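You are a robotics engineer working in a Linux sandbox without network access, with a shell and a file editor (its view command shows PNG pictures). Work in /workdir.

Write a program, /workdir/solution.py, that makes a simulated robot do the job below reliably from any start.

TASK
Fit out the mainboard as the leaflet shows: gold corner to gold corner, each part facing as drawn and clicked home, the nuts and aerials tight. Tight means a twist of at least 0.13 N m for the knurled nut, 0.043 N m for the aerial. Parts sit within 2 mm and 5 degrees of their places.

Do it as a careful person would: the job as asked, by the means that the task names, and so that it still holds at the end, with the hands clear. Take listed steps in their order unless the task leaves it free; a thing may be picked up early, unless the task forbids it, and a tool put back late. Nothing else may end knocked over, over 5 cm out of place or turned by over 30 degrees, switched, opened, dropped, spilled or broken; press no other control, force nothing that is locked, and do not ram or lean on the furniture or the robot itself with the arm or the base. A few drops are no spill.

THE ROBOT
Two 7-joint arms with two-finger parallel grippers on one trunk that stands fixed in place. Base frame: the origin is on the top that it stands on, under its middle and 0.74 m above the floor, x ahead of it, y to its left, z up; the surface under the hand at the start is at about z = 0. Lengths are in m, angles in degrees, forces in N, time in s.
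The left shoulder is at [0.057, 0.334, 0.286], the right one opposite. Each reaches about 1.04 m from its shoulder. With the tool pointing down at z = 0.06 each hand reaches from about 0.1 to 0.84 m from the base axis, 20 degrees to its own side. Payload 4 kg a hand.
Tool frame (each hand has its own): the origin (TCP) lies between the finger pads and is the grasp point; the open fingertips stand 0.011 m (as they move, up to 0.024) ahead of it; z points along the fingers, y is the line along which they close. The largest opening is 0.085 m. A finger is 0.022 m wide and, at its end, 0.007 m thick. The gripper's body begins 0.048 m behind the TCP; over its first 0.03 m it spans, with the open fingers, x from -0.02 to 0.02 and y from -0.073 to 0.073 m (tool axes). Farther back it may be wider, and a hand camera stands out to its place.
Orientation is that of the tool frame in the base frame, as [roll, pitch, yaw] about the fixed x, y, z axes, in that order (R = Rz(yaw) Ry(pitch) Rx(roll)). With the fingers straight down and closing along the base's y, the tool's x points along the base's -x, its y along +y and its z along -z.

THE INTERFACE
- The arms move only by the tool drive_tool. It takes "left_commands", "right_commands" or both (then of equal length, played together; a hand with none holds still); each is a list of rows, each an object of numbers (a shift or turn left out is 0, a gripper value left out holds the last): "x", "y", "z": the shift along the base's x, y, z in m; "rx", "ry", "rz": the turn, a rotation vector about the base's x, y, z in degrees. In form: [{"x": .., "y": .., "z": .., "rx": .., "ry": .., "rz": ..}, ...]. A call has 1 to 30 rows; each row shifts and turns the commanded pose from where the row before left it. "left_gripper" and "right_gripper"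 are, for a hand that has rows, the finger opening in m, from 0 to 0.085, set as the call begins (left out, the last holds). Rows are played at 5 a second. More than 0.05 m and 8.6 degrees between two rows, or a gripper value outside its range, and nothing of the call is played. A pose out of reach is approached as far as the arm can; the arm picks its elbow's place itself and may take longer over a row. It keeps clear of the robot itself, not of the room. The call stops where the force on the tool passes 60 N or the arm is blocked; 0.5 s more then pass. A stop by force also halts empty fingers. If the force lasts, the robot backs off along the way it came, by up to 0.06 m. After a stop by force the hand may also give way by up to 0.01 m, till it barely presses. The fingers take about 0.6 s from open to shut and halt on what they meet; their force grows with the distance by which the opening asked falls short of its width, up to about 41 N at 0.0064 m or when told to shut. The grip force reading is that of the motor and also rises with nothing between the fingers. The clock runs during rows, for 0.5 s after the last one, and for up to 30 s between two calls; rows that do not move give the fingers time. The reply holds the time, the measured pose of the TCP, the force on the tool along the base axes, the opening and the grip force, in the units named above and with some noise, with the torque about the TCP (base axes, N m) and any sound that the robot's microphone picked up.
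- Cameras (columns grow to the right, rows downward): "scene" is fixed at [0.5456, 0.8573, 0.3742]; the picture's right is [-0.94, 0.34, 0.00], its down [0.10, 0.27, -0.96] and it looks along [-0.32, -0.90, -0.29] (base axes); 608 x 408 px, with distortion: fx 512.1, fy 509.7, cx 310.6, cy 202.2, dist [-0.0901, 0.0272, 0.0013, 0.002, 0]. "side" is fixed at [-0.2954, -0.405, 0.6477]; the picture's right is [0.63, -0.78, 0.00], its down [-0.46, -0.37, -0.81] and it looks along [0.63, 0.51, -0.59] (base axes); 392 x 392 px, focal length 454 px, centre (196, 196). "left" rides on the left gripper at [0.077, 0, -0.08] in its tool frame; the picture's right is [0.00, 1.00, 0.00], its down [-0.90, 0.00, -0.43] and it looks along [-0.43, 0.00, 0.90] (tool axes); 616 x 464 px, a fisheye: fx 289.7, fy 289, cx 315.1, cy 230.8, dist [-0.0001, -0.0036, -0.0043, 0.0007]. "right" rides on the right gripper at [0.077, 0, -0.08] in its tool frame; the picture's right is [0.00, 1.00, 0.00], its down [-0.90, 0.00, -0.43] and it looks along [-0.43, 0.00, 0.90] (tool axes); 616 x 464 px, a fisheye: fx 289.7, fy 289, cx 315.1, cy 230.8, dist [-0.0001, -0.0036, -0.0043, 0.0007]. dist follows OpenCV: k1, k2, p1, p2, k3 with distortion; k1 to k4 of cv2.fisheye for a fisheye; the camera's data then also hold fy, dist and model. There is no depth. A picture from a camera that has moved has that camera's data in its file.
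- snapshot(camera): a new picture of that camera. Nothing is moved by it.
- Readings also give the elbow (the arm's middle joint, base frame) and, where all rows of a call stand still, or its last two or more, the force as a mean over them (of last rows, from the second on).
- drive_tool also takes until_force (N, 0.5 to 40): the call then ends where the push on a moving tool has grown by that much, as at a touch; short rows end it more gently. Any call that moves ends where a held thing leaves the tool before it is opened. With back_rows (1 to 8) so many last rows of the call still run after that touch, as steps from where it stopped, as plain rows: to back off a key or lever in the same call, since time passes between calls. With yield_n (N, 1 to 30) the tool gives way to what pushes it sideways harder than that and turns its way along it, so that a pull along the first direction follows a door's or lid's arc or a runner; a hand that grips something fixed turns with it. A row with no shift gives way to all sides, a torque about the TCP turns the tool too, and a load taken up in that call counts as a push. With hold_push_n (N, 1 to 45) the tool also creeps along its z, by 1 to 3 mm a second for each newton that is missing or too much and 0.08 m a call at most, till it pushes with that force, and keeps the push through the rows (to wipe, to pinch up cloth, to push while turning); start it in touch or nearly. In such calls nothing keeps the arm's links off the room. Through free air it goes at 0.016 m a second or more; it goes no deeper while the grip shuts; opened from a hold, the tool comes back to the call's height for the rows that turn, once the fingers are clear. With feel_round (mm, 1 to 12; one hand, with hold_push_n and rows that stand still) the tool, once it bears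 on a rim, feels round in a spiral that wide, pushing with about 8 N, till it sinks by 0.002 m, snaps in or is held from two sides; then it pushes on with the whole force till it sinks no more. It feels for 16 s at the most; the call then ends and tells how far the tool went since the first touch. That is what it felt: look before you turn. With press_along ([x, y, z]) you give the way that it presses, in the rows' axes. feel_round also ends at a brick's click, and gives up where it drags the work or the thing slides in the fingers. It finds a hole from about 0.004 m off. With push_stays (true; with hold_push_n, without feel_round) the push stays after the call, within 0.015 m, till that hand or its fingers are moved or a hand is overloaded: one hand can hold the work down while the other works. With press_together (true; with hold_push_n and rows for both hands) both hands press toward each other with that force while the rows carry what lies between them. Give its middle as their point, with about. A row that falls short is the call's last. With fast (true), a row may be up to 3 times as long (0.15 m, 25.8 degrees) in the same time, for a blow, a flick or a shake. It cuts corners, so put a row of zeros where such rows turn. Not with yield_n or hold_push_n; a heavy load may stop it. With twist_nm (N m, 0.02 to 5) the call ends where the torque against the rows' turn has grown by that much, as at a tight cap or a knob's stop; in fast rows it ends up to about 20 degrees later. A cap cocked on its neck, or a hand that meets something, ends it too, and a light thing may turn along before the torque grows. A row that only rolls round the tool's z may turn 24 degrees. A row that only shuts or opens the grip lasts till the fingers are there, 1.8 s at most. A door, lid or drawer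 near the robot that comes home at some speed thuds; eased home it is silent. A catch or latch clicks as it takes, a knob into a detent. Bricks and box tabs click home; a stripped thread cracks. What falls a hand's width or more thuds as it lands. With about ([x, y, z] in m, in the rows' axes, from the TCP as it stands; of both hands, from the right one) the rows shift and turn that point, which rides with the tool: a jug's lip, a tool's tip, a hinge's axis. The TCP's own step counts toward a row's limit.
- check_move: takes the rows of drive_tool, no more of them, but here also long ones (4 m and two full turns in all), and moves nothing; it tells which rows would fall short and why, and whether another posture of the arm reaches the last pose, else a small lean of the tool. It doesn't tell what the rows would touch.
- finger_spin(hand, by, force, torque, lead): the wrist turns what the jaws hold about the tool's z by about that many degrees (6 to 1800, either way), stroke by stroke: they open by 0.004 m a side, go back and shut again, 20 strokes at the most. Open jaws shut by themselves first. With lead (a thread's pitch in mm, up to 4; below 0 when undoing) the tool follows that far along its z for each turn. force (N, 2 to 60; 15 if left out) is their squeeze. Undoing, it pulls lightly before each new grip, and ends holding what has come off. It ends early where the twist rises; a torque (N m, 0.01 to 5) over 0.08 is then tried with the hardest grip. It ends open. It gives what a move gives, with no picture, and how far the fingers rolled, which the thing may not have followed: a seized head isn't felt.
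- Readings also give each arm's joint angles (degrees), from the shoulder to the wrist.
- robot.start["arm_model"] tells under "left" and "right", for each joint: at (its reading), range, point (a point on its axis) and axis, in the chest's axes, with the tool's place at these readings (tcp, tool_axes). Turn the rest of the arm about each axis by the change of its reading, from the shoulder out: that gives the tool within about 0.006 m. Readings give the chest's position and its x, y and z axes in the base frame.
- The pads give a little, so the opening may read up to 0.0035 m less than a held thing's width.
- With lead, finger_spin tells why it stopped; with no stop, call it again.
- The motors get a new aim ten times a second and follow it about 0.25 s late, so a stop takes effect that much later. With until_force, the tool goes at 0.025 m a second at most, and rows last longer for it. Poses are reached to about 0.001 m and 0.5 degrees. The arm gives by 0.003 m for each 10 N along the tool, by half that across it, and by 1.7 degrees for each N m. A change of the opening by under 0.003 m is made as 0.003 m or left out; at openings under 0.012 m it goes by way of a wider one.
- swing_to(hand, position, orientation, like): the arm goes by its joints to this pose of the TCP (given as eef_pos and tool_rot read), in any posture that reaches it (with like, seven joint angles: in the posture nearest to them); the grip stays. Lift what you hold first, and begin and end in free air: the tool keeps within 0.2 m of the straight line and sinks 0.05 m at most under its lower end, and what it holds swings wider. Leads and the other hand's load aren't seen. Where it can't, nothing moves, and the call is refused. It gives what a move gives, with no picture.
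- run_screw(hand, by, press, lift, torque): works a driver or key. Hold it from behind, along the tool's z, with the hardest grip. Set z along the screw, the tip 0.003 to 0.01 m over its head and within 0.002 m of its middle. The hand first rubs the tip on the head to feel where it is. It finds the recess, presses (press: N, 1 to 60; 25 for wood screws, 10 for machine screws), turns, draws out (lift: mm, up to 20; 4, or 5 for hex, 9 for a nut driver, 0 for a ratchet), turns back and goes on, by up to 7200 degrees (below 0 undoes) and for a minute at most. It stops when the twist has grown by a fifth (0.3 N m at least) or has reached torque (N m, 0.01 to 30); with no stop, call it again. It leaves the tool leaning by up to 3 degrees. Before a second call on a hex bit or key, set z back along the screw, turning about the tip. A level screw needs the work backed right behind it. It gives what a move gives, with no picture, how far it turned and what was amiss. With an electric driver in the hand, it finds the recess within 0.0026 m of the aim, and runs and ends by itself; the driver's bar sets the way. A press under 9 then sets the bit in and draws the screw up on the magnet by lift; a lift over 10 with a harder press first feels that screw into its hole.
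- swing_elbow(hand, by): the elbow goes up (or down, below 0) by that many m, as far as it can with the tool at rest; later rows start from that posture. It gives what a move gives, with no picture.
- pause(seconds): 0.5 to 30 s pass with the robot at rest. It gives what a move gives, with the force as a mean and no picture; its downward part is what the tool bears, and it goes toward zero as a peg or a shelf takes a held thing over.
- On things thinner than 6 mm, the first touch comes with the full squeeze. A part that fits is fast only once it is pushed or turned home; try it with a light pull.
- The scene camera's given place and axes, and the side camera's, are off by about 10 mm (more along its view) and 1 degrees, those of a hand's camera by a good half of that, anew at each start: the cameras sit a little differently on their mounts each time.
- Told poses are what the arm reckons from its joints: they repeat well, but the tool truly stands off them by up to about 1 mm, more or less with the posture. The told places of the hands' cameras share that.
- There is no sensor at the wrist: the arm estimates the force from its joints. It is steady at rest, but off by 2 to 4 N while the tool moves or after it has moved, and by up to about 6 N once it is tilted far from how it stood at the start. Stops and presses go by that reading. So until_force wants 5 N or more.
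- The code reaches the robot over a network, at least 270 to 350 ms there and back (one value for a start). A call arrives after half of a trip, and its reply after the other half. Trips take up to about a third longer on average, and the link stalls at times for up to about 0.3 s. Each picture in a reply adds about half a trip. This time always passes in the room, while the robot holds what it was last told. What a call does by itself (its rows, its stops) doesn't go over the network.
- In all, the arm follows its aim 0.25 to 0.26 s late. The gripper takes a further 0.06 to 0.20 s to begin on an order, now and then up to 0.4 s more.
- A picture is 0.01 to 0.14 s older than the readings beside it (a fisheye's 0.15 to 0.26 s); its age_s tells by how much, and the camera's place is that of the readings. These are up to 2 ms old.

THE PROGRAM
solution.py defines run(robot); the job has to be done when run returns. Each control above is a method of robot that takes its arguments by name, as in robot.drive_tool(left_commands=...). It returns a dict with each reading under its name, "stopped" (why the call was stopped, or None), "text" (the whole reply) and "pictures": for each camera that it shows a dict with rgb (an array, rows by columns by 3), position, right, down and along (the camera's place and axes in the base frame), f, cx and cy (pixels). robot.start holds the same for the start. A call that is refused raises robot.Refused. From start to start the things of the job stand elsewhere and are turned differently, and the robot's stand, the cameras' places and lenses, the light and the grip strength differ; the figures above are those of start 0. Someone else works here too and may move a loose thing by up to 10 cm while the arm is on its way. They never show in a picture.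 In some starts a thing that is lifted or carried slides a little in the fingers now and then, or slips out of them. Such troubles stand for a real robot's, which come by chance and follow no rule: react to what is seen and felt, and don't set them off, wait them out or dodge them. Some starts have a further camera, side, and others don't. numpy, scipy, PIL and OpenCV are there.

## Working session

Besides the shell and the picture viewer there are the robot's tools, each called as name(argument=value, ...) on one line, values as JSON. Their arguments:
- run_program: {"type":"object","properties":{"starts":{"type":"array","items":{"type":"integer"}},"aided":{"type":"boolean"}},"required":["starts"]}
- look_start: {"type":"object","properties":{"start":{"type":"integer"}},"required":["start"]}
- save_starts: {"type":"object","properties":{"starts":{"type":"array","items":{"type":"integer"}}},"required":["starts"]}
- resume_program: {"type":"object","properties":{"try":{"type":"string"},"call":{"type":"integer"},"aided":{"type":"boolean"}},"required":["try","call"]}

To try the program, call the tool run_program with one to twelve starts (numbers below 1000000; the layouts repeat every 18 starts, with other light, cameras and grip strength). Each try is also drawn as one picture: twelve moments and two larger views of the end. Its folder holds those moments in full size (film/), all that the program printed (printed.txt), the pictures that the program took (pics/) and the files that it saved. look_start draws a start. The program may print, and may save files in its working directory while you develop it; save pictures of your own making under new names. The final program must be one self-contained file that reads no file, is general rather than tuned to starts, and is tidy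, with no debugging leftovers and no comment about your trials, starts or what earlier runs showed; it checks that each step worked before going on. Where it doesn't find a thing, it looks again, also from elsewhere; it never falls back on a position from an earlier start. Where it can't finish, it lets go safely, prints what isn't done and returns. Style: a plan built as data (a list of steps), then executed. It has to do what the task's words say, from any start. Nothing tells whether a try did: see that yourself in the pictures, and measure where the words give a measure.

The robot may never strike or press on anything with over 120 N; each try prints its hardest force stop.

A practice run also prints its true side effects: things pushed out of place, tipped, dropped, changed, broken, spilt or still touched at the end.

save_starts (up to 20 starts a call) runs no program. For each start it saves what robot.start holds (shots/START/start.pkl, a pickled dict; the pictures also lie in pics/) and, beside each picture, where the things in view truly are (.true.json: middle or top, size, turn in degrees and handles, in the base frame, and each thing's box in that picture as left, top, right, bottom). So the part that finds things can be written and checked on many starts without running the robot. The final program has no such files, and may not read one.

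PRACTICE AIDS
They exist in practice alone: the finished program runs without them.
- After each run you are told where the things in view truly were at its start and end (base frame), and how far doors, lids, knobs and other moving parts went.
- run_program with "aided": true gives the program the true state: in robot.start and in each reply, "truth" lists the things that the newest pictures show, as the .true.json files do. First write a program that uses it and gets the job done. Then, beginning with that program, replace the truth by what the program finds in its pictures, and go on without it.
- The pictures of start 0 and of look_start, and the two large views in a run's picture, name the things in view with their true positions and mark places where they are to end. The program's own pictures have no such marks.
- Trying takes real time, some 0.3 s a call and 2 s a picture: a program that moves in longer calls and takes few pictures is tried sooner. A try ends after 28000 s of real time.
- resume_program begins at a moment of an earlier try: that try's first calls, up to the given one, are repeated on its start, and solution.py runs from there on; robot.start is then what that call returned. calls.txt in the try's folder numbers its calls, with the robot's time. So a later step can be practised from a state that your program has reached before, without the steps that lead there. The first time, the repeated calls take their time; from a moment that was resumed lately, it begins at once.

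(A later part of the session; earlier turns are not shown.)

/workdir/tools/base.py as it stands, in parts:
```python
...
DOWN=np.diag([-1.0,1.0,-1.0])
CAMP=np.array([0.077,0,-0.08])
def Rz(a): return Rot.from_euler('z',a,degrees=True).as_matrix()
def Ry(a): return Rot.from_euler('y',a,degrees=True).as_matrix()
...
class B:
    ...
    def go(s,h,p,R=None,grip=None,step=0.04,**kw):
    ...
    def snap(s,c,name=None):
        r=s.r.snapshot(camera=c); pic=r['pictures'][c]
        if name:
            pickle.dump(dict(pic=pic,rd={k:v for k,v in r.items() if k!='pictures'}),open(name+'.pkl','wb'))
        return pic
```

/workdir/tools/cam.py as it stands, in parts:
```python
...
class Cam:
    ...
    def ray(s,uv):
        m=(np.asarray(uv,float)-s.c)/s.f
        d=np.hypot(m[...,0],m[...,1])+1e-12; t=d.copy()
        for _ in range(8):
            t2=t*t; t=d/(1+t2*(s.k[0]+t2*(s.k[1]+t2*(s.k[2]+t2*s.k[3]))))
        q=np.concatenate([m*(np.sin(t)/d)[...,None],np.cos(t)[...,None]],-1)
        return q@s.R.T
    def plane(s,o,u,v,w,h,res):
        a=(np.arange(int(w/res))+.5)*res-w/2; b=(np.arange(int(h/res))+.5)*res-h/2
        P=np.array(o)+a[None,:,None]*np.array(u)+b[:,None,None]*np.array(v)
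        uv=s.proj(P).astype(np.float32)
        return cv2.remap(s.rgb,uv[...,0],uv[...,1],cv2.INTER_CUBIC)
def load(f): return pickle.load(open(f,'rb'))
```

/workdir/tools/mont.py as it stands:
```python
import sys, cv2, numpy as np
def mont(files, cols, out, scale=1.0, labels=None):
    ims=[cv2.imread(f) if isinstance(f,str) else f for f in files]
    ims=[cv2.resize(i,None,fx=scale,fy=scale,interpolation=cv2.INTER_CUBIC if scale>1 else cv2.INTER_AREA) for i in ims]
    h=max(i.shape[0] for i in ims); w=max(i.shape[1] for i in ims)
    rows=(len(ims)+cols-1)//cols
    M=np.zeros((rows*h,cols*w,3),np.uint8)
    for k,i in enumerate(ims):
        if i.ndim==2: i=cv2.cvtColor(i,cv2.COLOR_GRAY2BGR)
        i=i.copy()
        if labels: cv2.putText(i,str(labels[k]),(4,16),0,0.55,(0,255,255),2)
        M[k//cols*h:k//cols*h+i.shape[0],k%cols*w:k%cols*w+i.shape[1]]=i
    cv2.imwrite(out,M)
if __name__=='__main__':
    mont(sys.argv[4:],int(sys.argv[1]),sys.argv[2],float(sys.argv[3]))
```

View /workdir/tmp/m.png

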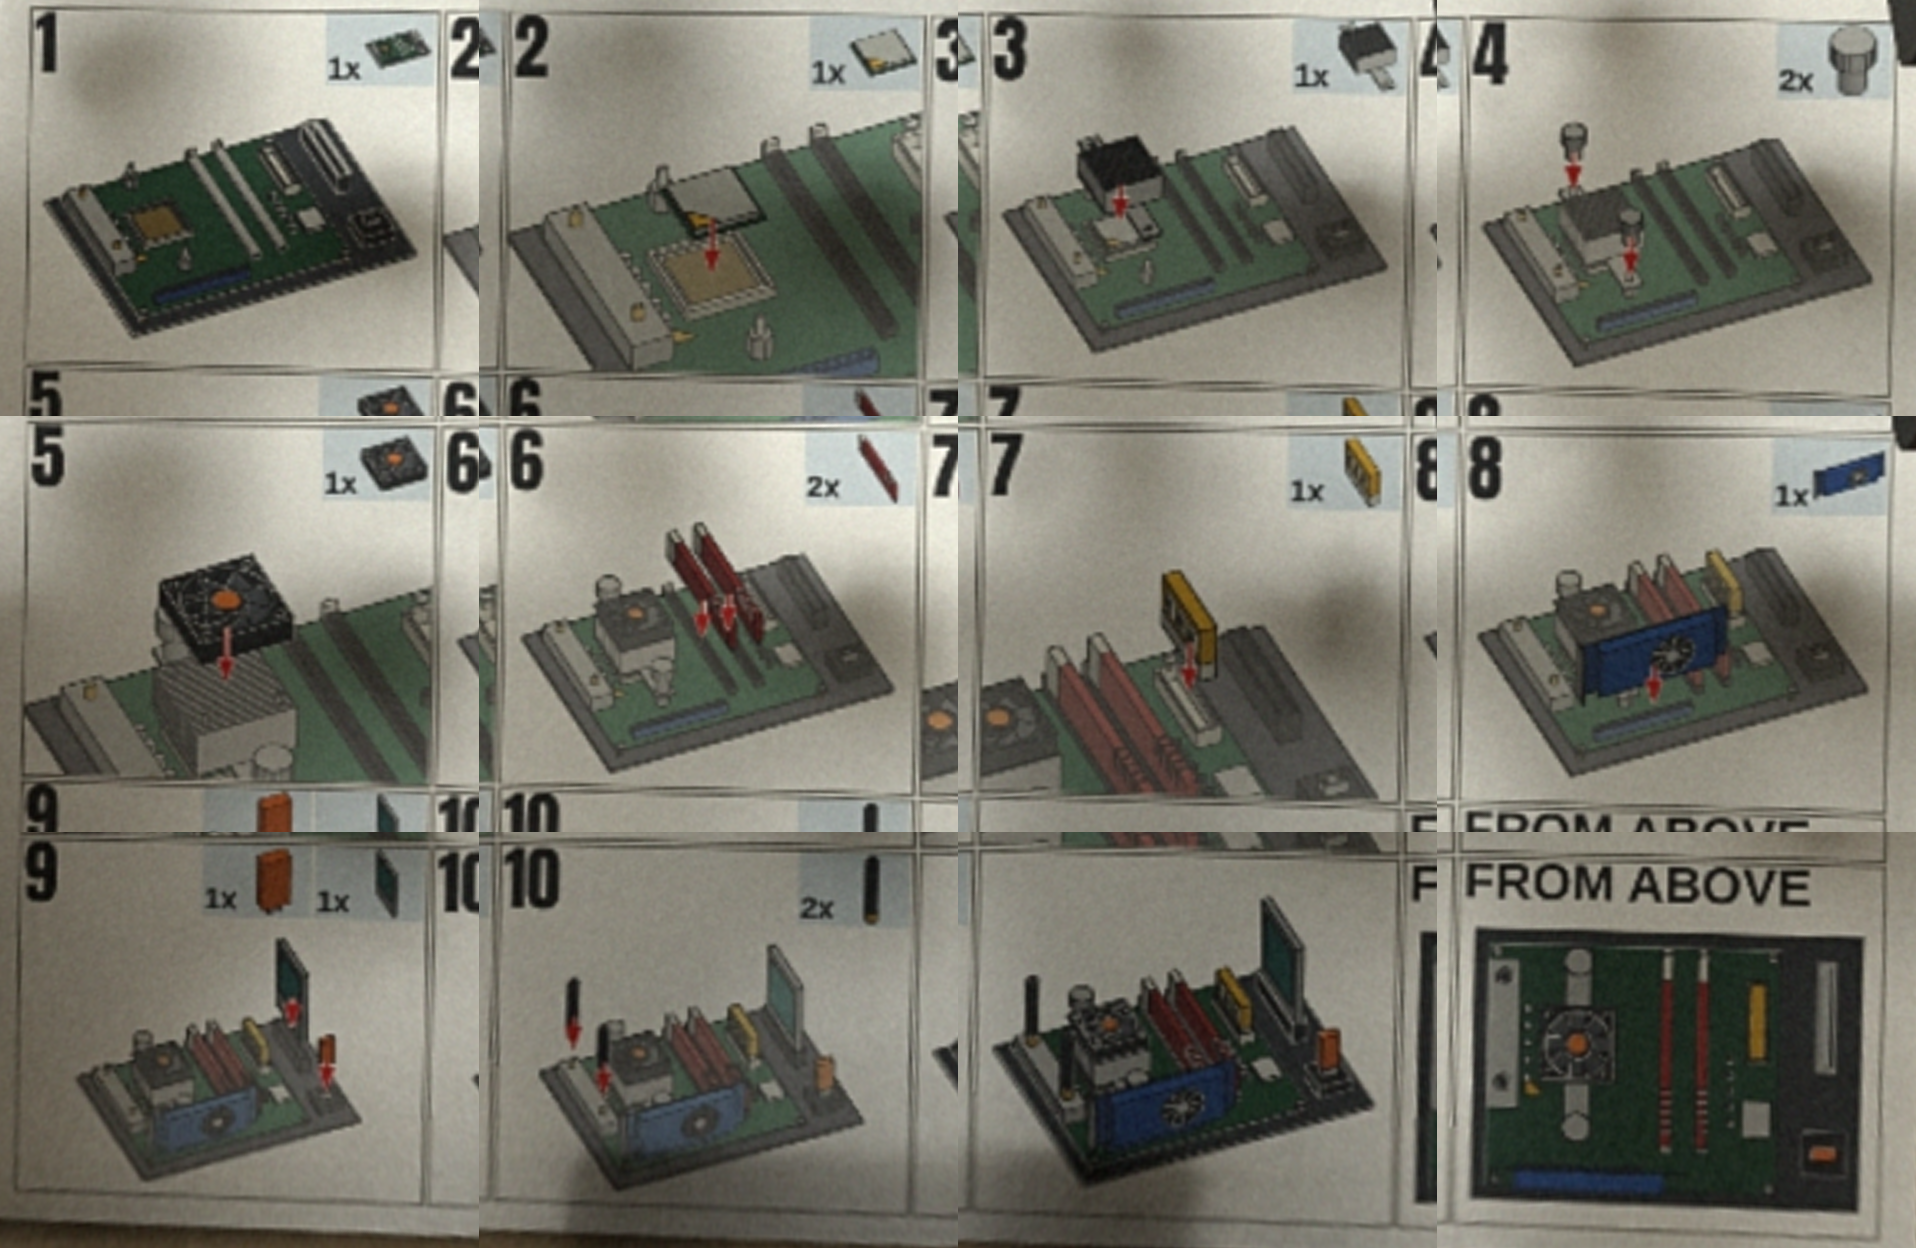

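```bash
cd /workdir; cat tools/base.py > solution.py; cat >> solution.py <<'E'
def view(b,h,target,dist,yaw,tilt,name):
    R=Rz(yaw)@Ry(tilt)@DOWN
    al=R@np.array([-0.43,0,0.903])
    p=np.array(target)-al*dist-R@CAMP
    r=b.go(h,p,R)
    b.r.pause(seconds=0.5)
    b.snap(h,name)
    print(name,p.round(3),r[h+'_eef_pos'],r[h+'_tool_rot'],r[h+'_joint angles'])
def run(robot):
    b=B(robot)
    b.go('left',[0.35,0.45,0.3])
    c=np.array([0.317,-0.003,0.015])
    k=0
    for t,d,y,tl in [(c,0.30,0,25),(c,0.24,0,25),(c,0.24,0,0),(c,0.24,45,10),(c,0.24,90,25),(c,0.24,90,0),(c,0.24,135,0),(c,0.24,170,10),(c,0.26,90,0),(c,0.24,0,-10),(c,0.24,-45,0),(c,0.24,-70,10)]:
        view(b,'right',t,d,y,tl,f'B{k}'); k+=1
    k=0
    for dx,dy in [(0.04,0.08),(-0.04,0.08),(-0.04,0),(0.04,0),(0.04,-0.08),(-0.04,-0.08)]:
        view(b,'right',c+[dx,dy,0],0.16,0,25,f'C{k}'); k+=1
    for dx,dy in [(-0.04,-0.08),(0.04,-0.08),(0.04,0),(-0.04,0),(-0.04,0.08),(0.04,0.08)]:
        view(b,'right',c+[dx,dy,0],0.16,90,-5,f'C{k}'); k+=1
    b.go('right',[0.35,-0.15,0.25],DOWN)
    k=0
    for t in ([0.391,-0.252,0.02],[0.297,-0.18,0.01]):
        for y,tl in((0,25),(0,-10),(90,-10)):
            view(b,'right',t,0.16,y,tl,f'P{k}'); k+=1
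    view(b,'right',[0.468,-0.081,0.02],0.17,0,0,f'P{k}'); k+=1
    view(b,'right',[0.468,-0.081,0.02],0.17,90,0,f'P{k}'); k+=1
    b.go('right',[0.3,-0.1,0.2],DOWN)
    view(b,'right',[0.462,0.023,0.04],0.19,0,-15,f'P{k}'); k+=1
    b.go('right',[0.3,-0.1,0.25],DOWN)
    view(b,'right',[0.121,-0.05,0.008],0.2,130,0,f'P{k}'); k+=1
    b.go('right',[0.3,-0.3,0.3],DOWN)
    k=0
    for t in ([0.293,0.2,0.05],[0.4,0.24,0.04],[0.411,0.343,0.01]):
        for y,tl in((0,25),(0,-10),(-90,-10),(70,-10)):
            view(b,'left',t,0.22 if k<8 else 0.21,y,tl,f'R{k}'); k+=1
E
```

```text
(no output)
```

run_program(starts=[8], aided=true)

```text
start 8: the program ran to its end; ended at 213 s after 143 calls; force stops 0; side effects: none; picture: runs/003_start8/film.png
truly, at the start (base frame, m): mainboard test stand middle [0.317, -0.003, 0.021], turned -93.0 degrees; processor middle [0.468, -0.081, 0.021], turned -90.0 degrees; heat sink middle [0.391, -0.252, 0.019], turned -5.0 degrees; memory module middle [0.293, 0.174, 0.023], turned -90.0 degrees; memory module middle [0.293, 0.216, 0.023], turned -90.0 degrees; graphics card middle [0.462, 0.023, 0.04], turned -90.0 degrees; power module middle [0.411, 0.343, 0.005], turned 158.0 degrees; solid-state drive middle [0.273, 0.26, 0.056], turned -90.0 degrees; boot stick middle [0.359, 0.258, 0.027], turned -90.0 degrees; small fan middle [0.121, -0.05, 0.008], turned -122.0 degrees; knurled nut middle [0.297, -0.18, 0.01], turned 60.0 degrees; aerial middle [0.443, 0.22, 0.041], turned -90.0 degrees; knurled nut middle [0.117, -0.172, 0.01], turned -152.0 degrees; aerial middle [0.418, 0.264, 0.041], turned -90.0 degrees; mainboard leaflet middle [0.615, -0.023, 0.133], turned -91.0 degrees; display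 module middle [0.426, 0.43, 0.007], turned -90.0 degrees
truly, at the end (base frame, m): mainboard test stand middle [0.317, -0.003, 0.021], turned -93.0 degrees; processor middle [0.468, -0.081, 0.021], turned -90.0 degrees; heat sink middle [0.391, -0.252, 0.019], turned -5.0 degrees; memory module middle [0.293, 0.174, 0.023], turned -90.0 degrees; memory module middle [0.293, 0.216, 0.023], turned -90.0 degrees; graphics card middle [0.462, 0.023, 0.04], turned -90.0 degrees; power module middle [0.411, 0.343, 0.005], turned 158.0 degrees; solid-state drive middle [0.273, 0.26, 0.056], turned -90.0 degrees; boot stick middle [0.359, 0.258, 0.027], turned -90.0 degrees; small fan middle [0.121, -0.05, 0.008], turned -122.0 degrees; knurled nut middle [0.297, -0.18, 0.01], turned 60.0 degrees; aerial middle [0.443, 0.22, 0.041], turned -90.0 degrees; knurled nut middle [0.117, -0.172, 0.01], turned -152.0 degrees; aerial middle [0.418, 0.264, 0.041], turned -90.0 degrees; display module middle [0.426, 0.43, 0.007], turned -90.0 degrees; timer knob middle [0.298, 0.377, 0.007], turned -90.0 degrees
89.8, 92.3, 59.1, 100.3, 113.9]
P1 [ 0.388 -0.252  0.085] [0.3879, -0.2512, 0.0854] [179.9, 10.4, 179.8] [-33.9, 69.1, -94.8, 132.8, 81.8, 80.9, 79.9]
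P2 [ 0.391 -0.255  0.085] [0.3909, -0.2544, 0.0853] [-179.8, 9.9, -91.7] [-30.8, 103.1, -126.5, 125.1, 80.6, 117.3, 175.4]
P3 [ 0.332 -0.18   0.065] [0.3326, -0.1803, 0.0652] [179.9, -25.4, 179.9] [-21.7, 81.8, -89.9, 107.4, 56.9, 89.4, 95.0]
P4 [ 0.294 -0.18   0.075] [0.294, -0.1796, 0.0745] [179.9, 10.4, 180.0] [-11.2, 59.5, -88.1, 142.0, 80.2, 71.6, 50.6]
P5 [ 0.297 -0.183  0.075] [0.2974, -0.1836, 0.0744] [179.8, 9.9, -89.9] [-27.3, 76.3, -100.5, 138.1, 76.7, 77.4, 158.0]
P6 [ 0.472 -0.081  0.094] [0.4712, -0.08, 0.0932] [-179.7, -0.2, 180.0] [-7.0, 68.4, -82.0, 94.6, 68.6, 81.2, 95.6]
P7 [ 0.468 -0.077  0.094] [0.4683, -0.0781, 0.0933] [179.8, 0.1, -92.5] [-2.7, 92.8, -113.4, 95.4, 90.5, 113.4, 175.4]
P8 [0.434 0.023 0.127] [0.4342, 0.0223, 0.1264] [-179.8, 14.8, -179.6] [9.5, 65.5, -84.4, 98.1, 80.5, 85.6, 74.1]
P9 [ 0.127 -0.057  0.109] [0.1267, -0.0575, 0.1092] [-179.7, -0.2, -49.7] [30.2, 80.3, -111.5, 131.4, 68.4, 99.5, 145.2]
R0 [0.327 0.2   0.165] [0.3271, 0.1991, 0.1649] [179.7, -25.0, 180.0] [-21.3, 44.3, -64.5, 105.0, 23.5, 75.7, 127.3]
R1 [0.255 0.2   0.164] [0.2552, 0.2009, 0.1641] [-179.7, 10.3, -180.0] [-49.4, 7.8, -94.8, 139.8, 25.7, 36.0, 114.7]
R2 [0.293 0.238 0.164] [0.2924, 0.2377, 0.1642] [180.0, 9.8, 90.1] [-44.1, 64.7, -114.5, 133.5, 56.2, 79.0, 175.3]
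R3 [0.28  0.164 0.164] [0.2804, 0.1633, 0.1637] [180.0, 10.1, -110.1] [-0.9, 21.9, -60.6, 124.3, 32.9, 56.3, 29.7]
R4 [0.434 0.24  0.155] [0.4343, 0.2416, 0.1543] [-179.7, -25.2, 179.8] [-25.4, 62.6, -76.4, 86.3, 40.7, 94.4, 126.3]
R5 [0.362 0.24  0.154] [0.3621, 0.2392, 0.155] [179.5, 10.2, -179.9] [-39.2, 39.0, -88.5, 130.0, 59.1, 58.0, 95.9]
R6 [0.4   0.278 0.154] [0.3977, 0.2749, 0.1534] [-180.0, 9.9, 94.1] [-33.4, 93.7, -131.2, 119.5, 71.5, 117.3, 175.1]
R7 [0.387 0.204 0.154] [0.3879, 0.2052, 0.1535] [-179.7, 9.9, -110.0] [-20.7, 53.8, -88.5, 115.6, 60.7, 83.3, 19.7]
R8 [0.445 0.343 0.115] [0.4449, 0.3437, 0.1148] [-179.7, -25.3, 179.6] [-36.8, 82.4, -97.1, 87.6, 61.2, 112.1, 123.0]
R9 [0.379 0.343 0.116] [0.3779, 0.3428, 0.1154] [179.7, 10.4, 179.8] [-54.0, 67.8, -102.7, 134.1, 75.8, 82.1, 97.7]
R10 [0.411 0.375 0.116] [0.4041, 0.367, 0.1153] [179.6, 9.9, 110.6] [-49.0, 99.0, -128.7, 122.3, 77.1, 117.4, 175.2]
R11 [0.4   0.313 0.116] [0.4004, 0.3123, 0.1152] [-179.7, 10.0, -110.0] [-38.0, 63.8, -93.1, 123.1, 70.8, 87.3, 26.1]
```

```bash
cd /workdir; cut -c1-200 runs/003_start8/printed.txt | head -24; python3 - <<'E'
import sys; sys.path.insert(0,'tools')
from cam import *; from mont import mont
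mont([load(f'runs/003_start8/{k}.pkl')['pic']['rgb'][:400,50:570,::-1].copy() for k in ['B1','C1','C2','C5','C3','C7']],3,'tmp/m.png',1.25)
E
```

```text
B0 [ 0.351 -0.003  0.21 ] [0.3503, -0.0022, 0.2098] [179.8, -25.0, -179.7] [24.4, 38.7, -23.6, 78.4, -3.1, 83.2, 135.5]
B1 [ 0.351 -0.003  0.15 ] [0.3516, -0.0037, 0.15] [-179.8, -25.1, 179.6] [25.1, 42.8, -21.8, 82.8, -2.6, 75.1, 136.9]
B2 [ 0.291 -0.003  0.152] [0.2906, -0.0027, 0.1514] [-180.0, 0.4, 179.9] [41.9, 24.7, -17.7, 108.4, 10.2, 48.3, 115.0]
B3 [ 0.316 -0.004  0.154] [0.3161, -0.0053, 0.1548] [-180.0, -10.3, -134.6] [32.0, 34.5, -29.2, 94.9, 15.2, 65.3, 159.5]
B4 [0.317 0.031 0.15 ] [0.3169, 0.0319, 0.15] [179.8, -24.6, -90.3] [35.2, 55.9, -57.0, 77.1, 44.8, 96.1, 175.3]
B5 [ 0.317 -0.029  0.152] [0.3166, -0.0295, 0.1518] [-179.7, -0.2, -89.8] [3.8, 49.5, -78.9, 108.2, 52.9, 70.2, 169.1]
B6 [ 0.336 -0.022  0.152] [0.3286, -0.0247, 0.1518] [-179.8, 0.0, -63.1] [11.6, 87.0, -119.3, 106.4, 78.1, 117.0, 175.3]
B7 [ 0.319 -0.003  0.154] [0.327, -0.0247, 0.1519] [-179.7, -0.2, -62.6] [11.8, 87.0, -119.2, 106.5, 78.0, 117.0, 175.5]
B8 [ 0.317 -0.038  0.17 ] [0.3166, -0.0384, 0.169] [-179.8, -0.4, -90.0] [4.8, 72.1, -106.6, 107.7, 67.7, 100.0, 153.0]
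B9 [ 0.267 -0.003  0.145] [0.2672, -0.0029, 0.1455] [179.9, 10.2, 179.8] [15.7, 55.6, -88.0, 115.1, 67.2, 80.7, 52.2]
B10 [0.298 0.016 0.152] [0.2987, 0.0157, 0.1511] [-180.0, 0.0, 134.9] [11.1, 55.8, -82.9, 103.5, 57.5, 76.7, 26.3]
B11 [ 0.316 -0.001  0.154] [0.3162, -0.0009, 0.1549] [179.9, -10.0, 110.2] [-1.5, 54.2, -84.6, 109.0, 55.3, 64.9, 9.4]
C0 [0.392 0.077 0.07 ] [0.3918, 0.0769, 0.0697] [179.9, -25.1, -180.0] [15.1, 83.7, -88.0, 64.3, 58.7, 95.3, 99.3]
C1 [0.312 0.077 0.07 ] [0.312, 0.0766, 0.0705] [-180.0, -24.8, 179.9] [14.5, 82.6, -88.4, 79.9, 57.7, 88.0, 86.2]
C2 [ 0.312 -0.003  0.07 ] [0.3118, -0.0029, 0.0695] [179.6, -24.9, -180.0] [3.3, 82.5, -89.7, 92.7, 57.7, 86.5, 84.8]
C3 [ 0.392 -0.003  0.07 ] [0.3914, -0.0025, 0.07] [-179.7, -25.4, -179.8] [4.2, 83.3, -88.9, 77.0, 58.2, 94.5, 98.1]
C4 [ 0.392 -0.083  0.07 ] [0.3917, -0.0832, 0.0702] [179.9, -24.8, 179.9] [-7.3, 83.0, -90.0, 88.0, 58.5, 94.0, 98.2]
C5 [ 0.312 -0.083  0.07 ] [0.3117, -0.0829, 0.07] [-179.8, -24.6, 179.9] [-7.4, 81.5, -90.2, 102.7, 57.1, 86.5, 85.9]
C6 [ 0.277 -0.08   0.08 ] [0.2768, -0.0805, 0.0796] [-179.8, 4.8, -89.8] [-0.5, 81.7, -103.6, 128.1, 78.3, 91.8, 141.0]
C7 [ 0.357 -0.08   0.08 ] [0.3567, -0.0809, 0.0791] [179.7, 4.7, -90.0] [-6.9, 84.5, -103.0, 117.0, 80.5, 94.5, 158.7]
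C8 [ 0.357 -0.     0.08 ] [0.3569, 0.0004, 0.0807] [179.9, 4.6, -90.1] [4.5, 84.1, -101.0, 106.7, 82.8, 94.4, 157.6]
C9 [ 0.277 -0.     0.08 ] [0.2771, -0.0009, 0.0802] [-179.7, 5.7, -90.1] [9.6, 82.4, -101.3, 117.9, 81.8, 92.0, 141.3]
C10 [0.277 0.08  0.08 ] [0.2775, 0.0799, 0.0789] [179.8, 4.7, -89.6] [19.7, 82.7, -98.6, 103.8, 83.3, 92.5, 146.1]
C11 [0.357 0.08  0.08 ] [0.3573, 0.0791, 0.0803] [179.6, 4.9, -90.2] [14.4, 83.9, -98.9, 94.8, 84.4, 93.5, 159.7]
```

View /workdir/tmp/m.png

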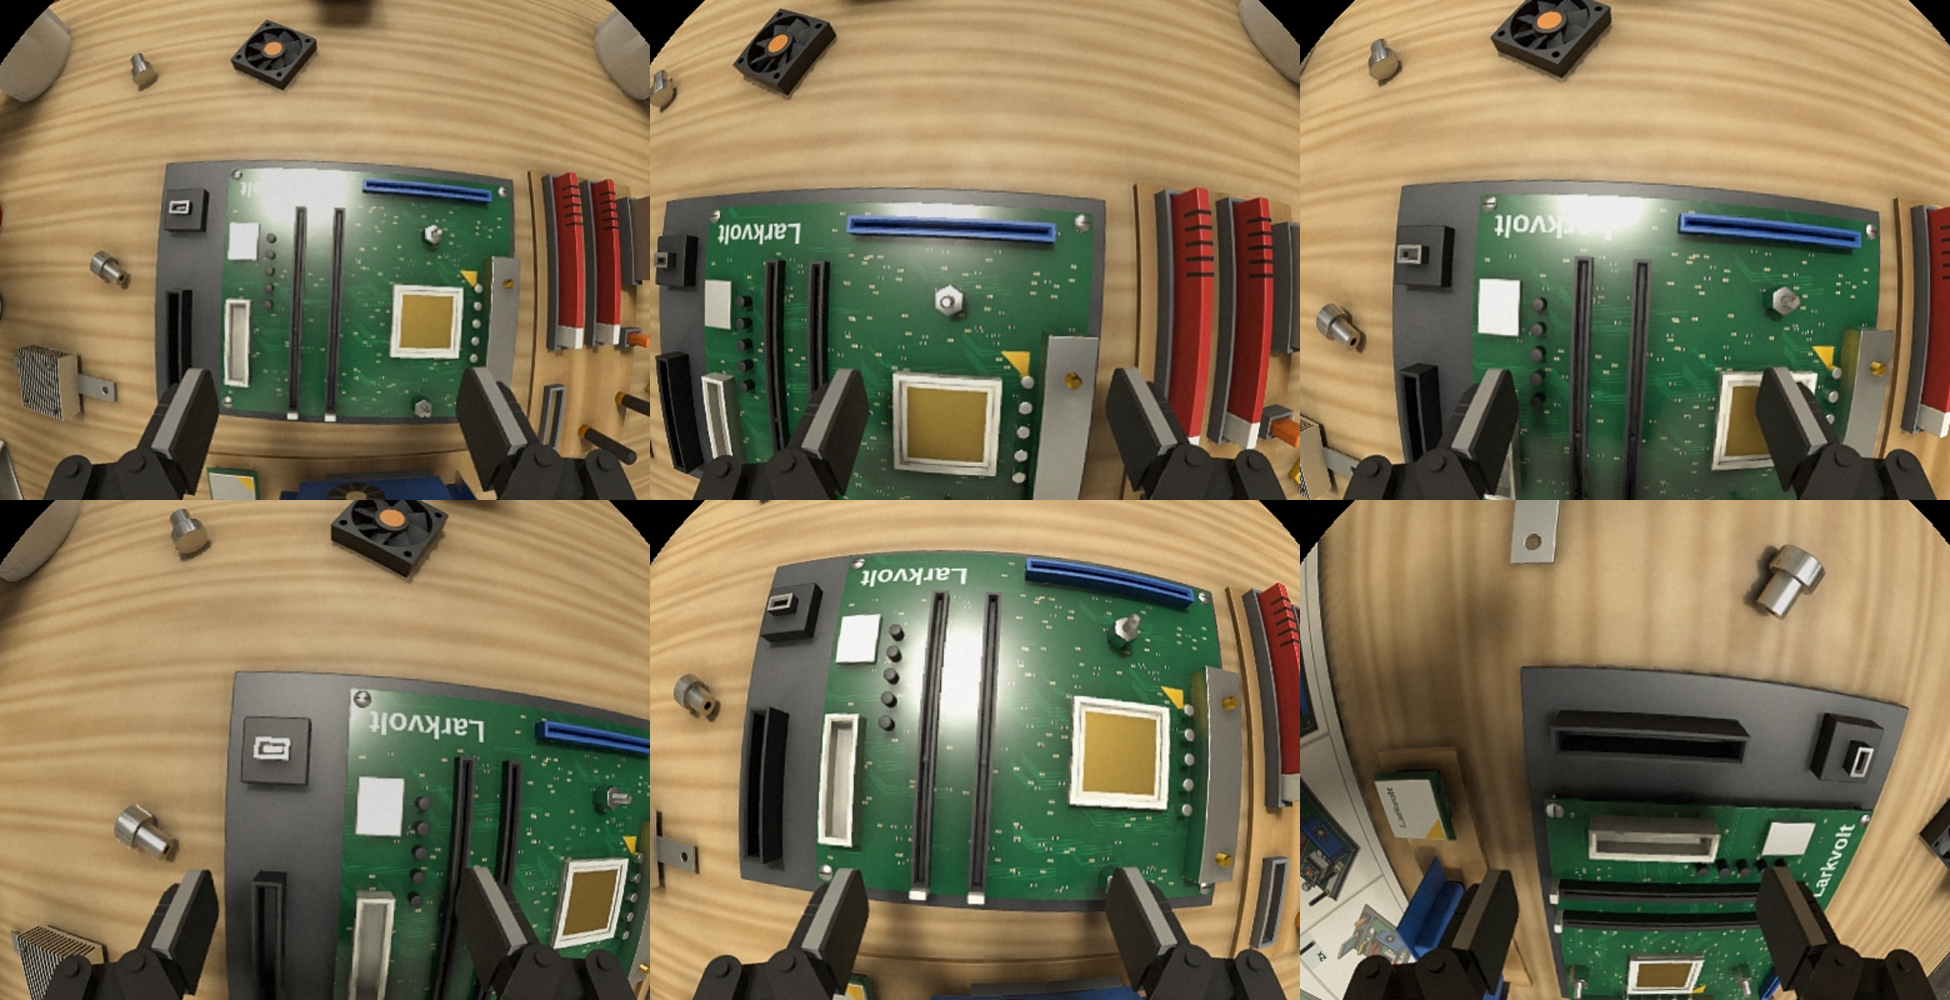

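```bash
cd /workdir; python3 - <<'E'
import sys; sys.path.insert(0,'tools')
from cam import *; from mont import mont
mont([load(f'runs/003_start8/{k}.pkl')['pic']['rgb'][90:330,175:455,::-1].copy() for k in ['P0','P1','P2','P4','P6','P8','P9','R8','R1','R2','R3','R5']],4,'tmp/m.png',1.75)
E
```

```text
(no output)
```

View /workdir/tmp/m.png

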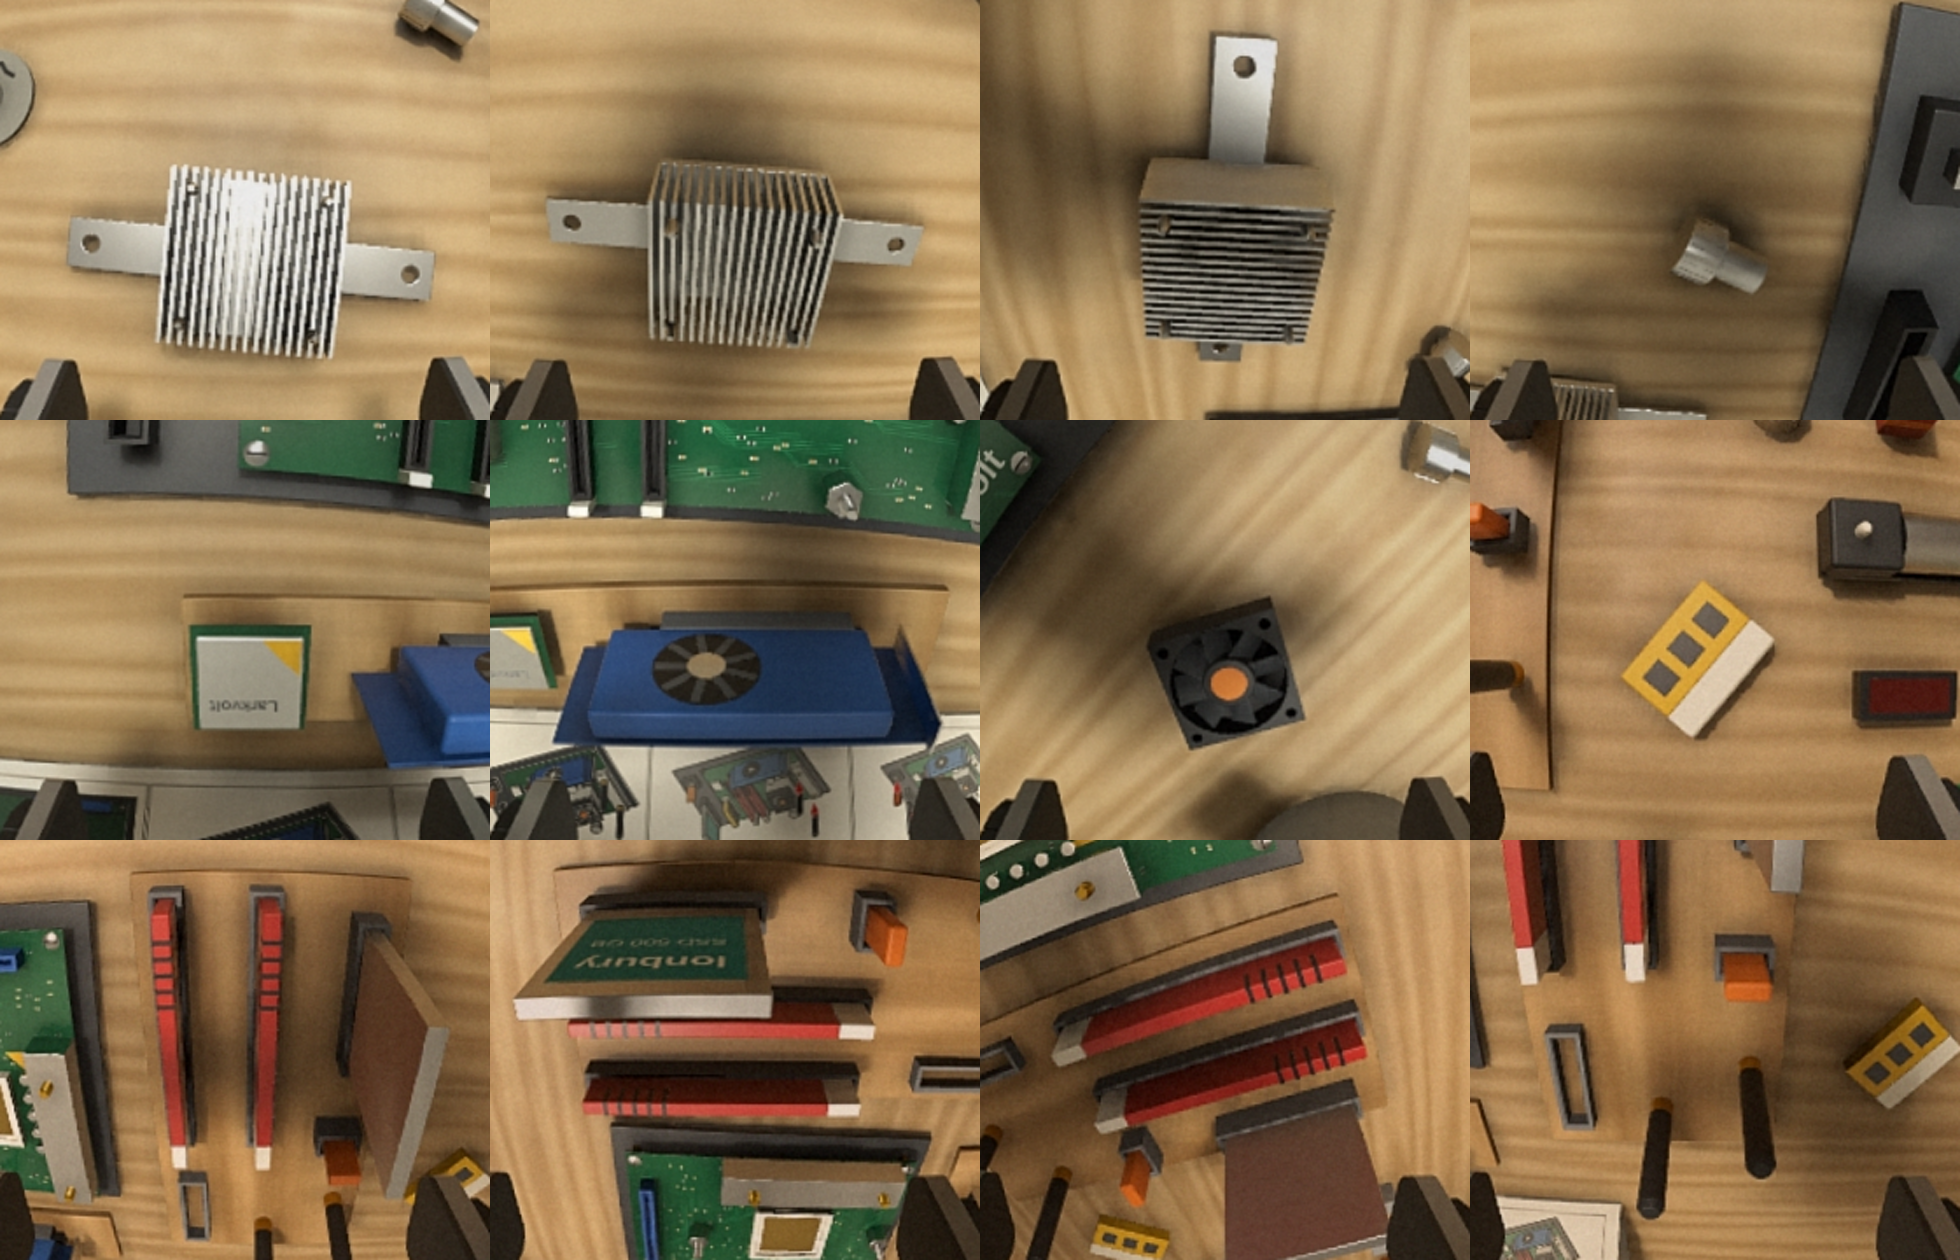

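```bash
cd /workdir; python3 - <<'E'
import sys; sys.path.insert(0,'tools')
from cam import *; from scipy.spatial.transform import Rotation as Rot
np.set_printoptions(precision=4,suppress=True,linewidth=150)
for k in ['B0','B1','B2','B4','B5','C3','C7','P9','R0','R1','R2','R5']:
    d=load(f'runs/003_start8/{k}.pkl'); h='left' if k[0]=='R' else 'right'
    c=Cam(d['pic']); p=np.array(d['rd'][h+'_eef_pos']); R=Rot.from_euler('xyz',d['rd'][h+'_tool_rot'],degrees=True).as_matrix()
    print(k,R.T@(c.p-p),Rot.from_matrix(R.T@c.R).as_euler('xyz',degrees=True),c.f,c.c,c.k)
print(d['pic'].keys()); print(d['rd']['truth'][:3])
for s in range(18):
    d=load(f'shots/{s}/start.pkl')
    for h in('left','right'):
        c=Cam(d['pictures'][h]); p=np.array(d[h+'_eef_pos']); R=Rot.from_euler('xyz',d[h+'_tool_rot'],degrees=True).as_matrix()
        print(s,h,R.T@(c.p-p),Rot.from_matrix(R.T@c.R).as_euler('xyz',degrees=True),c.f,c.c,c.k,c.rgb.shape)
E
```

```text
Traceback (most recent call last):
  File "<stdin>", line 6, in <module>
KeyError: 'right_eef_pos'
```

```bash
cd /workdir; python3 - <<'E'
import sys; sys.path.insert(0,'tools')
from cam import *; from scipy.spatial.transform import Rotation as Rot
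np.set_printoptions(precision=4,suppress=True,linewidth=150)
d=load(f'runs/003_start8/B0.pkl'); print({k:(v if k!='truth' else v[:2]) for k,v in d['rd'].items()}, {k:v for k,v in d['pic'].items() if k!='rgb'})
for s in range(0,18,2):
    d=load(f'shots/{s}/start.pkl')
    for h in('left','right'):
        c=Cam(d['pictures'][h]); p=np.array(d[h+'_eef_pos']); R=Rot.from_euler('xyz',d[h+'_tool_rot'],degrees=True).as_matrix()
        print(s,h,R.T@(c.p-p),Rot.from_matrix(R.T@c.R).as_euler('xyz',degrees=True).round(2),c.f,c.c,c.k,c.rgb.shape)
E
```

```text
{'stopped': None, 'text': 'taken', 'taken': '', 'truth': [{'name': 'mainboard test stand', 'centre': [0.317, -0.003, 0.021], 'size': [0.27, 0.19, 0.043], 'yaw': -93.0, 'tilt': 0, 'foot_top_z': [0.0, 0.043]}, {'name': 'processor', 'centre': [0.468, -0.081, 0.021], 'size': [0.04, 0.04, 0.006], 'yaw': -90.0, 'tilt': 0, 'foot_top_z': [0.018, 0.024]}]} {'position': array([ 0.3163, -0.0041,  0.3142]), 'right': array([-0.0029,  1.    ,  0.0058]), 'down': array([1.    , 0.0028, 0.0093]), 'along': array([ 0.0093,  0.0058, -0.9999]), 'f': 289.7, 'cx': 315.1, 'cy': 230.8, 'fy': 289.0, 'dist': array([-0.0001, -0.0036, -0.0043,  0.0007]), 'model': 'fisheye', 'age_s': 0.222}
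0 left [ 0.0771  0.0005 -0.0796] [-25.47   0.07  89.93] [289.7 289. ] [315.1 230.8] [-0.0001 -0.0036 -0.0043  0.0007] (464, 616, 3)
0 right [ 0.0753  0.     -0.0792] [-25.44   0.1   89.95] [289.7 289. ] [315.1 230.8] [-0.0001 -0.0036 -0.0043  0.0007] (464, 616, 3)
2 left [ 0.0768 -0.     -0.0795] [-25.42  -0.02  89.98] [289.7 289. ] [315.1 230.8] [-0.0001 -0.0036 -0.0043  0.0007] (464, 616, 3)
2 right [ 0.0788  0.0005 -0.0795] [-25.41  -0.01  89.96] [289.7 289. ] [315.1 230.8] [-0.0001 -0.0036 -0.0043  0.0007] (464, 616, 3)
4 left [ 0.0769 -0.0003 -0.0795] [-25.44  -0.05  89.98] [289.7 289. ] [315.1 230.8] [-0.0001 -0.0036 -0.0043  0.0007] (464, 616, 3)
4 right [ 0.0784  0.0005 -0.0794] [-25.43  -0.07  90.03] [289.7 289. ] [315.1 230.8] [-0.0001 -0.0036 -0.0043  0.0007] (464, 616, 3)
6 left [ 0.0768  0.0002 -0.0793] [-25.56   0.04  90.09] [289.7 289. ] [315.1 230.8] [-0.0001 -0.0036 -0.0043  0.0007] (464, 616, 3)
6 right [ 0.0753  0.0004 -0.0793] [-25.57   0.03  90.07] [289.7 289. ] [315.1 230.8] [-0.0001 -0.0036 -0.0043  0.0007] (464, 616, 3)
8 left [ 0.0768  0.0003 -0.0796] [-25.52   0.    89.96] [289.7 289. ] [315.1 230.8] [-0.0001 -0.0036 -0.0043  0.0007] (464, 616, 3)
8 right [ 0.0757 -0.0008 -0.0792] [-25.55   0.04  90.02] [289.7 289. ] [315.1 230.8] [-0.0001 -0.0036 -0.0043  0.0007] (464, 616, 3)
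10 left [ 0.0747  0.0002 -0.0746] [-25.57   0.03  89.99] [289.7 289. ] [315.1 230.8] [-0.0001 -0.0036 -0.0043  0.0007] (464, 616, 3)
10 right [ 0.0768  0.001  -0.0793] [-25.54   0.02  90.01] [289.7 289. ] [315.1 230.8] [-0.0001 -0.0036 -0.0043  0.0007] (464, 616, 3)
12 left [ 0.0769 -0.0001 -0.0795] [-25.48   0.04  90.04] [289.7 289. ] [315.1 230.8] [-0.0001 -0.0036 -0.0043  0.0007] (464, 616, 3)
12 right [ 0.0788  0.0002 -0.0794] [-25.45  -0.03  90.01] [289.7 289. ] [315.1 230.8] [-0.0001 -0.0036 -0.0043  0.0007] (464, 616, 3)
14 left [ 0.0773  0.0002 -0.0791] [-25.46  -0.02  90.05] [289.7 289. ] [315.1 230.8] [-0.0001 -0.0036 -0.0043  0.0007] (464, 616, 3)
14 right [ 0.0767 -0.002  -0.0795] [-25.43  -0.02  89.96] [289.7 289. ] [315.1 230.8] [-0.0001 -0.0036 -0.0043  0.0007] (464, 616, 3)
16 left [ 0.0769 -0.0003 -0.0796] [-25.51   0.11  90.07] [289.7 289. ] [315.1 230.8] [-0.0001 -0.0036 -0.0043  0.0007] (464, 616, 3)
16 right [ 0.077   0.0012 -0.0794] [-25.43   0.12  90.08] [289.7 289. ] [315.1 230.8] [-0.0001 -0.0036 -0.0043  0.0007] (464, 616, 3)
```

```bash
cd /workdir; cat > tools/calib.py <<'E'
import numpy as np, cv2, itertools
from scipy.optimize import least_squares
from scipy.spatial.transform import Rotation as Rot
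from cam import *
import copy
def corrected(c,x):
    d=copy.copy(c); d.p=c.p+c.R@x[:3]; d.R=c.R@Rot.from_rotvec(x[3:6]).as_matrix()
    if len(x)>6: d.f=c.f*(1+x[6])
    if len(x)>7: d.c=c.c+x[7:9]*300
    return d
def feats(c):
    g=cv2.cvtColor(c.rgb,cv2.COLOR_RGB2GRAY)
    m=np.zeros_like(g); cv2.circle(m,(315,231),295,255,-1); m[385:]=0; m[265:,:235]=0; m[265:,400:]=0
    g2=cv2.resize(g,None,fx=2,fy=2,interpolation=cv2.INTER_CUBIC)
    k,d=cv2.SIFT_create(3000,contrastThreshold=0.02).detectAndCompute(g2,cv2.resize(m,None,fx=2,fy=2,interpolation=0))
    return (np.array([p.pt for p in k])-0.25+0.5)/2-0.5,d
def pairs(cs,F):
    out=[]
    bf=cv2.BFMatcher()
    for i,j in itertools.combinations(range(len(cs)),2):
        if np.linalg.norm(cs[i].p-cs[j].p)>0.2 or np.linalg.norm(cs[i].p-cs[j].p)<0.02: continue
        mm=[m for m,n in bf.knnMatch(F[i][1],F[j][1],2) if m.distance<0.7*n.distance]
        if len(mm)<15: continue
        a=F[i][0][[m.queryIdx for m in mm]]; b=F[j][0][[m.trainIdx for m in mm]]
        e,X=gap(cs[i],cs[j],a,b)
        ok=(abs(e)<12)&(X[:,2]>-0.03)&(X[:,2]<0.12)
        if ok.sum()>10: out.append((i,j,a[ok],b[ok]))
    return out
def gap(c1,c2,a,b):
    r1=c1.ray(a); r2=c2.ray(b); n=np.cross(r1,r2); nn=np.linalg.norm(n,axis=1)+1e-9; w=c2.p-c1.p
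    t1=np.einsum('ij,ij->i',np.cross(w,r2),n)/nn**2; t2=np.einsum('ij,ij->i',np.cross(w,r1),n)/nn**2
    X=(c1.p+r1*t1[:,None]+c2.p+r2*t2[:,None])/2
    return (n@w)/nn/np.sqrt(t1**2+t2**2)*290,X
def solve(cs,P,n=6,free=False):
    def res(x):
        d=[corrected(c,x[:n]) for c in cs]
        if free: d=[corrected(c,x[n+6*i:n+6*i+6]) for i,c in enumerate(d)]
        r=[gap(d[i],d[j],a,b)[0] for i,j,a,b in P]
        if free: r.append((x[n:].reshape(-1,6)/[3e-4,3e-4,3e-4,1e-3,1e-3,1e-3]).ravel()*.5)
        return np.concatenate(r)
    x=np.zeros(n+(6*len(cs) if free else 0))
    for sc in (3,0.5):
        s=least_squares(res,x,loss='soft_l1' if sc>1 else 'cauchy',f_scale=sc,x_scale=1e-3,max_nfev=15); x=s.x
    return x,np.median(abs(s.fun)),len(s.fun)
E
python3 - <<'E'
import sys; sys.path.insert(0,'tools')
from calib import *
np.set_printoptions(precision=4,suppress=True,linewidth=150)
out={}
for names in ([f'B{k}' for k in range(12)]+[f'C{k}' for k in range(12)]+[f'P{k}' for k in range(10)],[f'R{k}' for k in range(12)]):
    cs=[Cam(load(f'runs/003_start8/{k}.pkl')['pic']) for k in names]
    F=[feats(c) for c in cs]; P=pairs(cs,F)
    for n in (9,7,6):
        x,m,N=solve(cs,P,n); print(n,x*1000,m,N)
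    for k,c in zip(names,cs): out[k]=corrected(c,x)
pickle.dump(out,open('tmp/c3.pkl','wb'))
E
```

```text
9 [-2.8488 -4.9339 -2.6249 -1.4603  5.9461  2.6368  0.2394 -0.7443 -3.2485] 0.24494365321811146 10020
7 [-2.8331 -4.7787 -2.6691 -4.3943  6.6184  2.6837  0.2213] 0.24975095279952772 10020
6 [-2.8315 -4.7833 -2.6204 -4.4176  6.6179  2.6875] 0.250153398021459 10020
9 [ 5.1647  4.05   11.0034 -2.3221  9.3577 -4.9346 -1.1386  0.0897  2.2945] 0.24023717660561963 660
7 [ 5.1613  3.8804 11.1033 -0.4802  9.306  -5.0962 -1.56  ] 0.23411439520436056 660
6 [ 5.2659  3.846  10.6876 -0.6184  8.8816 -4.9653] 0.23327591290144276 660
```

```bash
cd /workdir; cat > tools/vis.py <<'E'
from cam import *
from mont import mont
from scipy.spatial.transform import Rotation as Rot
def Rz(a): return Rot.from_euler('z',a,degrees=True).as_matrix()
def ortho(c,o,R,ctr,w,h,res,ax=(0,1),grid=10,gam=1.0,flip=False):
    "ctr,w,h in mm in frame (o,R); ax = axes shown right, up"
    u=R[:,ax[0]]*(-1 if flip else 1); v=-R[:,ax[1]]
    im=c.plane(np.array(o)+R@np.array(ctr)/1000,u,v,w/1000,h/1000,res/1000)[...,::-1].copy()
    if gam!=1: im=(255*(im/255)**gam).astype(np.uint8)
    H,W=im.shape[:2]
    if grid:
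        for g in range(-400,400,grid):
            x=int(round((g-ctr[ax[0]])*(-1 if flip else 1)/res+W/2-.5)); y=int(round(-(g-ctr[ax[1]])/res+H/2-.5))
            if 0<=x<W: cv2.line(im,(x,H-8),(x,H),(0,255,255),1); cv2.putText(im,str(g),(x-10,H-10),0,0.35,(0,255,255),1)
            if 0<=y<H: cv2.line(im,(0,y),(8,y),(0,255,255),1); cv2.putText(im,str(g),(10,y+4),0,0.35,(0,255,255),1)
        for g in range(-400,400,grid):
            for g2 in range(-400,400,grid):
                x=int(round((g-ctr[ax[0]])*(-1 if flip else 1)/res+W/2-.5)); y=int(round(-(g2-ctr[ax[1]])/res+H/2-.5))
                if 0<=x<W and 0<=y<H: im[max(y-1,0):y+2,x]=(255,0,255); im[y,max(x-1,0):x+2]=(255,0,255)
    return im
E
python3 - <<'E'
import sys; sys.path.insert(0,'tools')
from vis import *
C=load('tmp/c3.pkl'); o=[0.317,-0.003,0]; R=Rz(-93)
cv2.imwrite('tmp/m.png',ortho(C['C3'],o,R,[0,0,20],290,210,0.17,gam=0.7))
E
```

```text
(no output)
```

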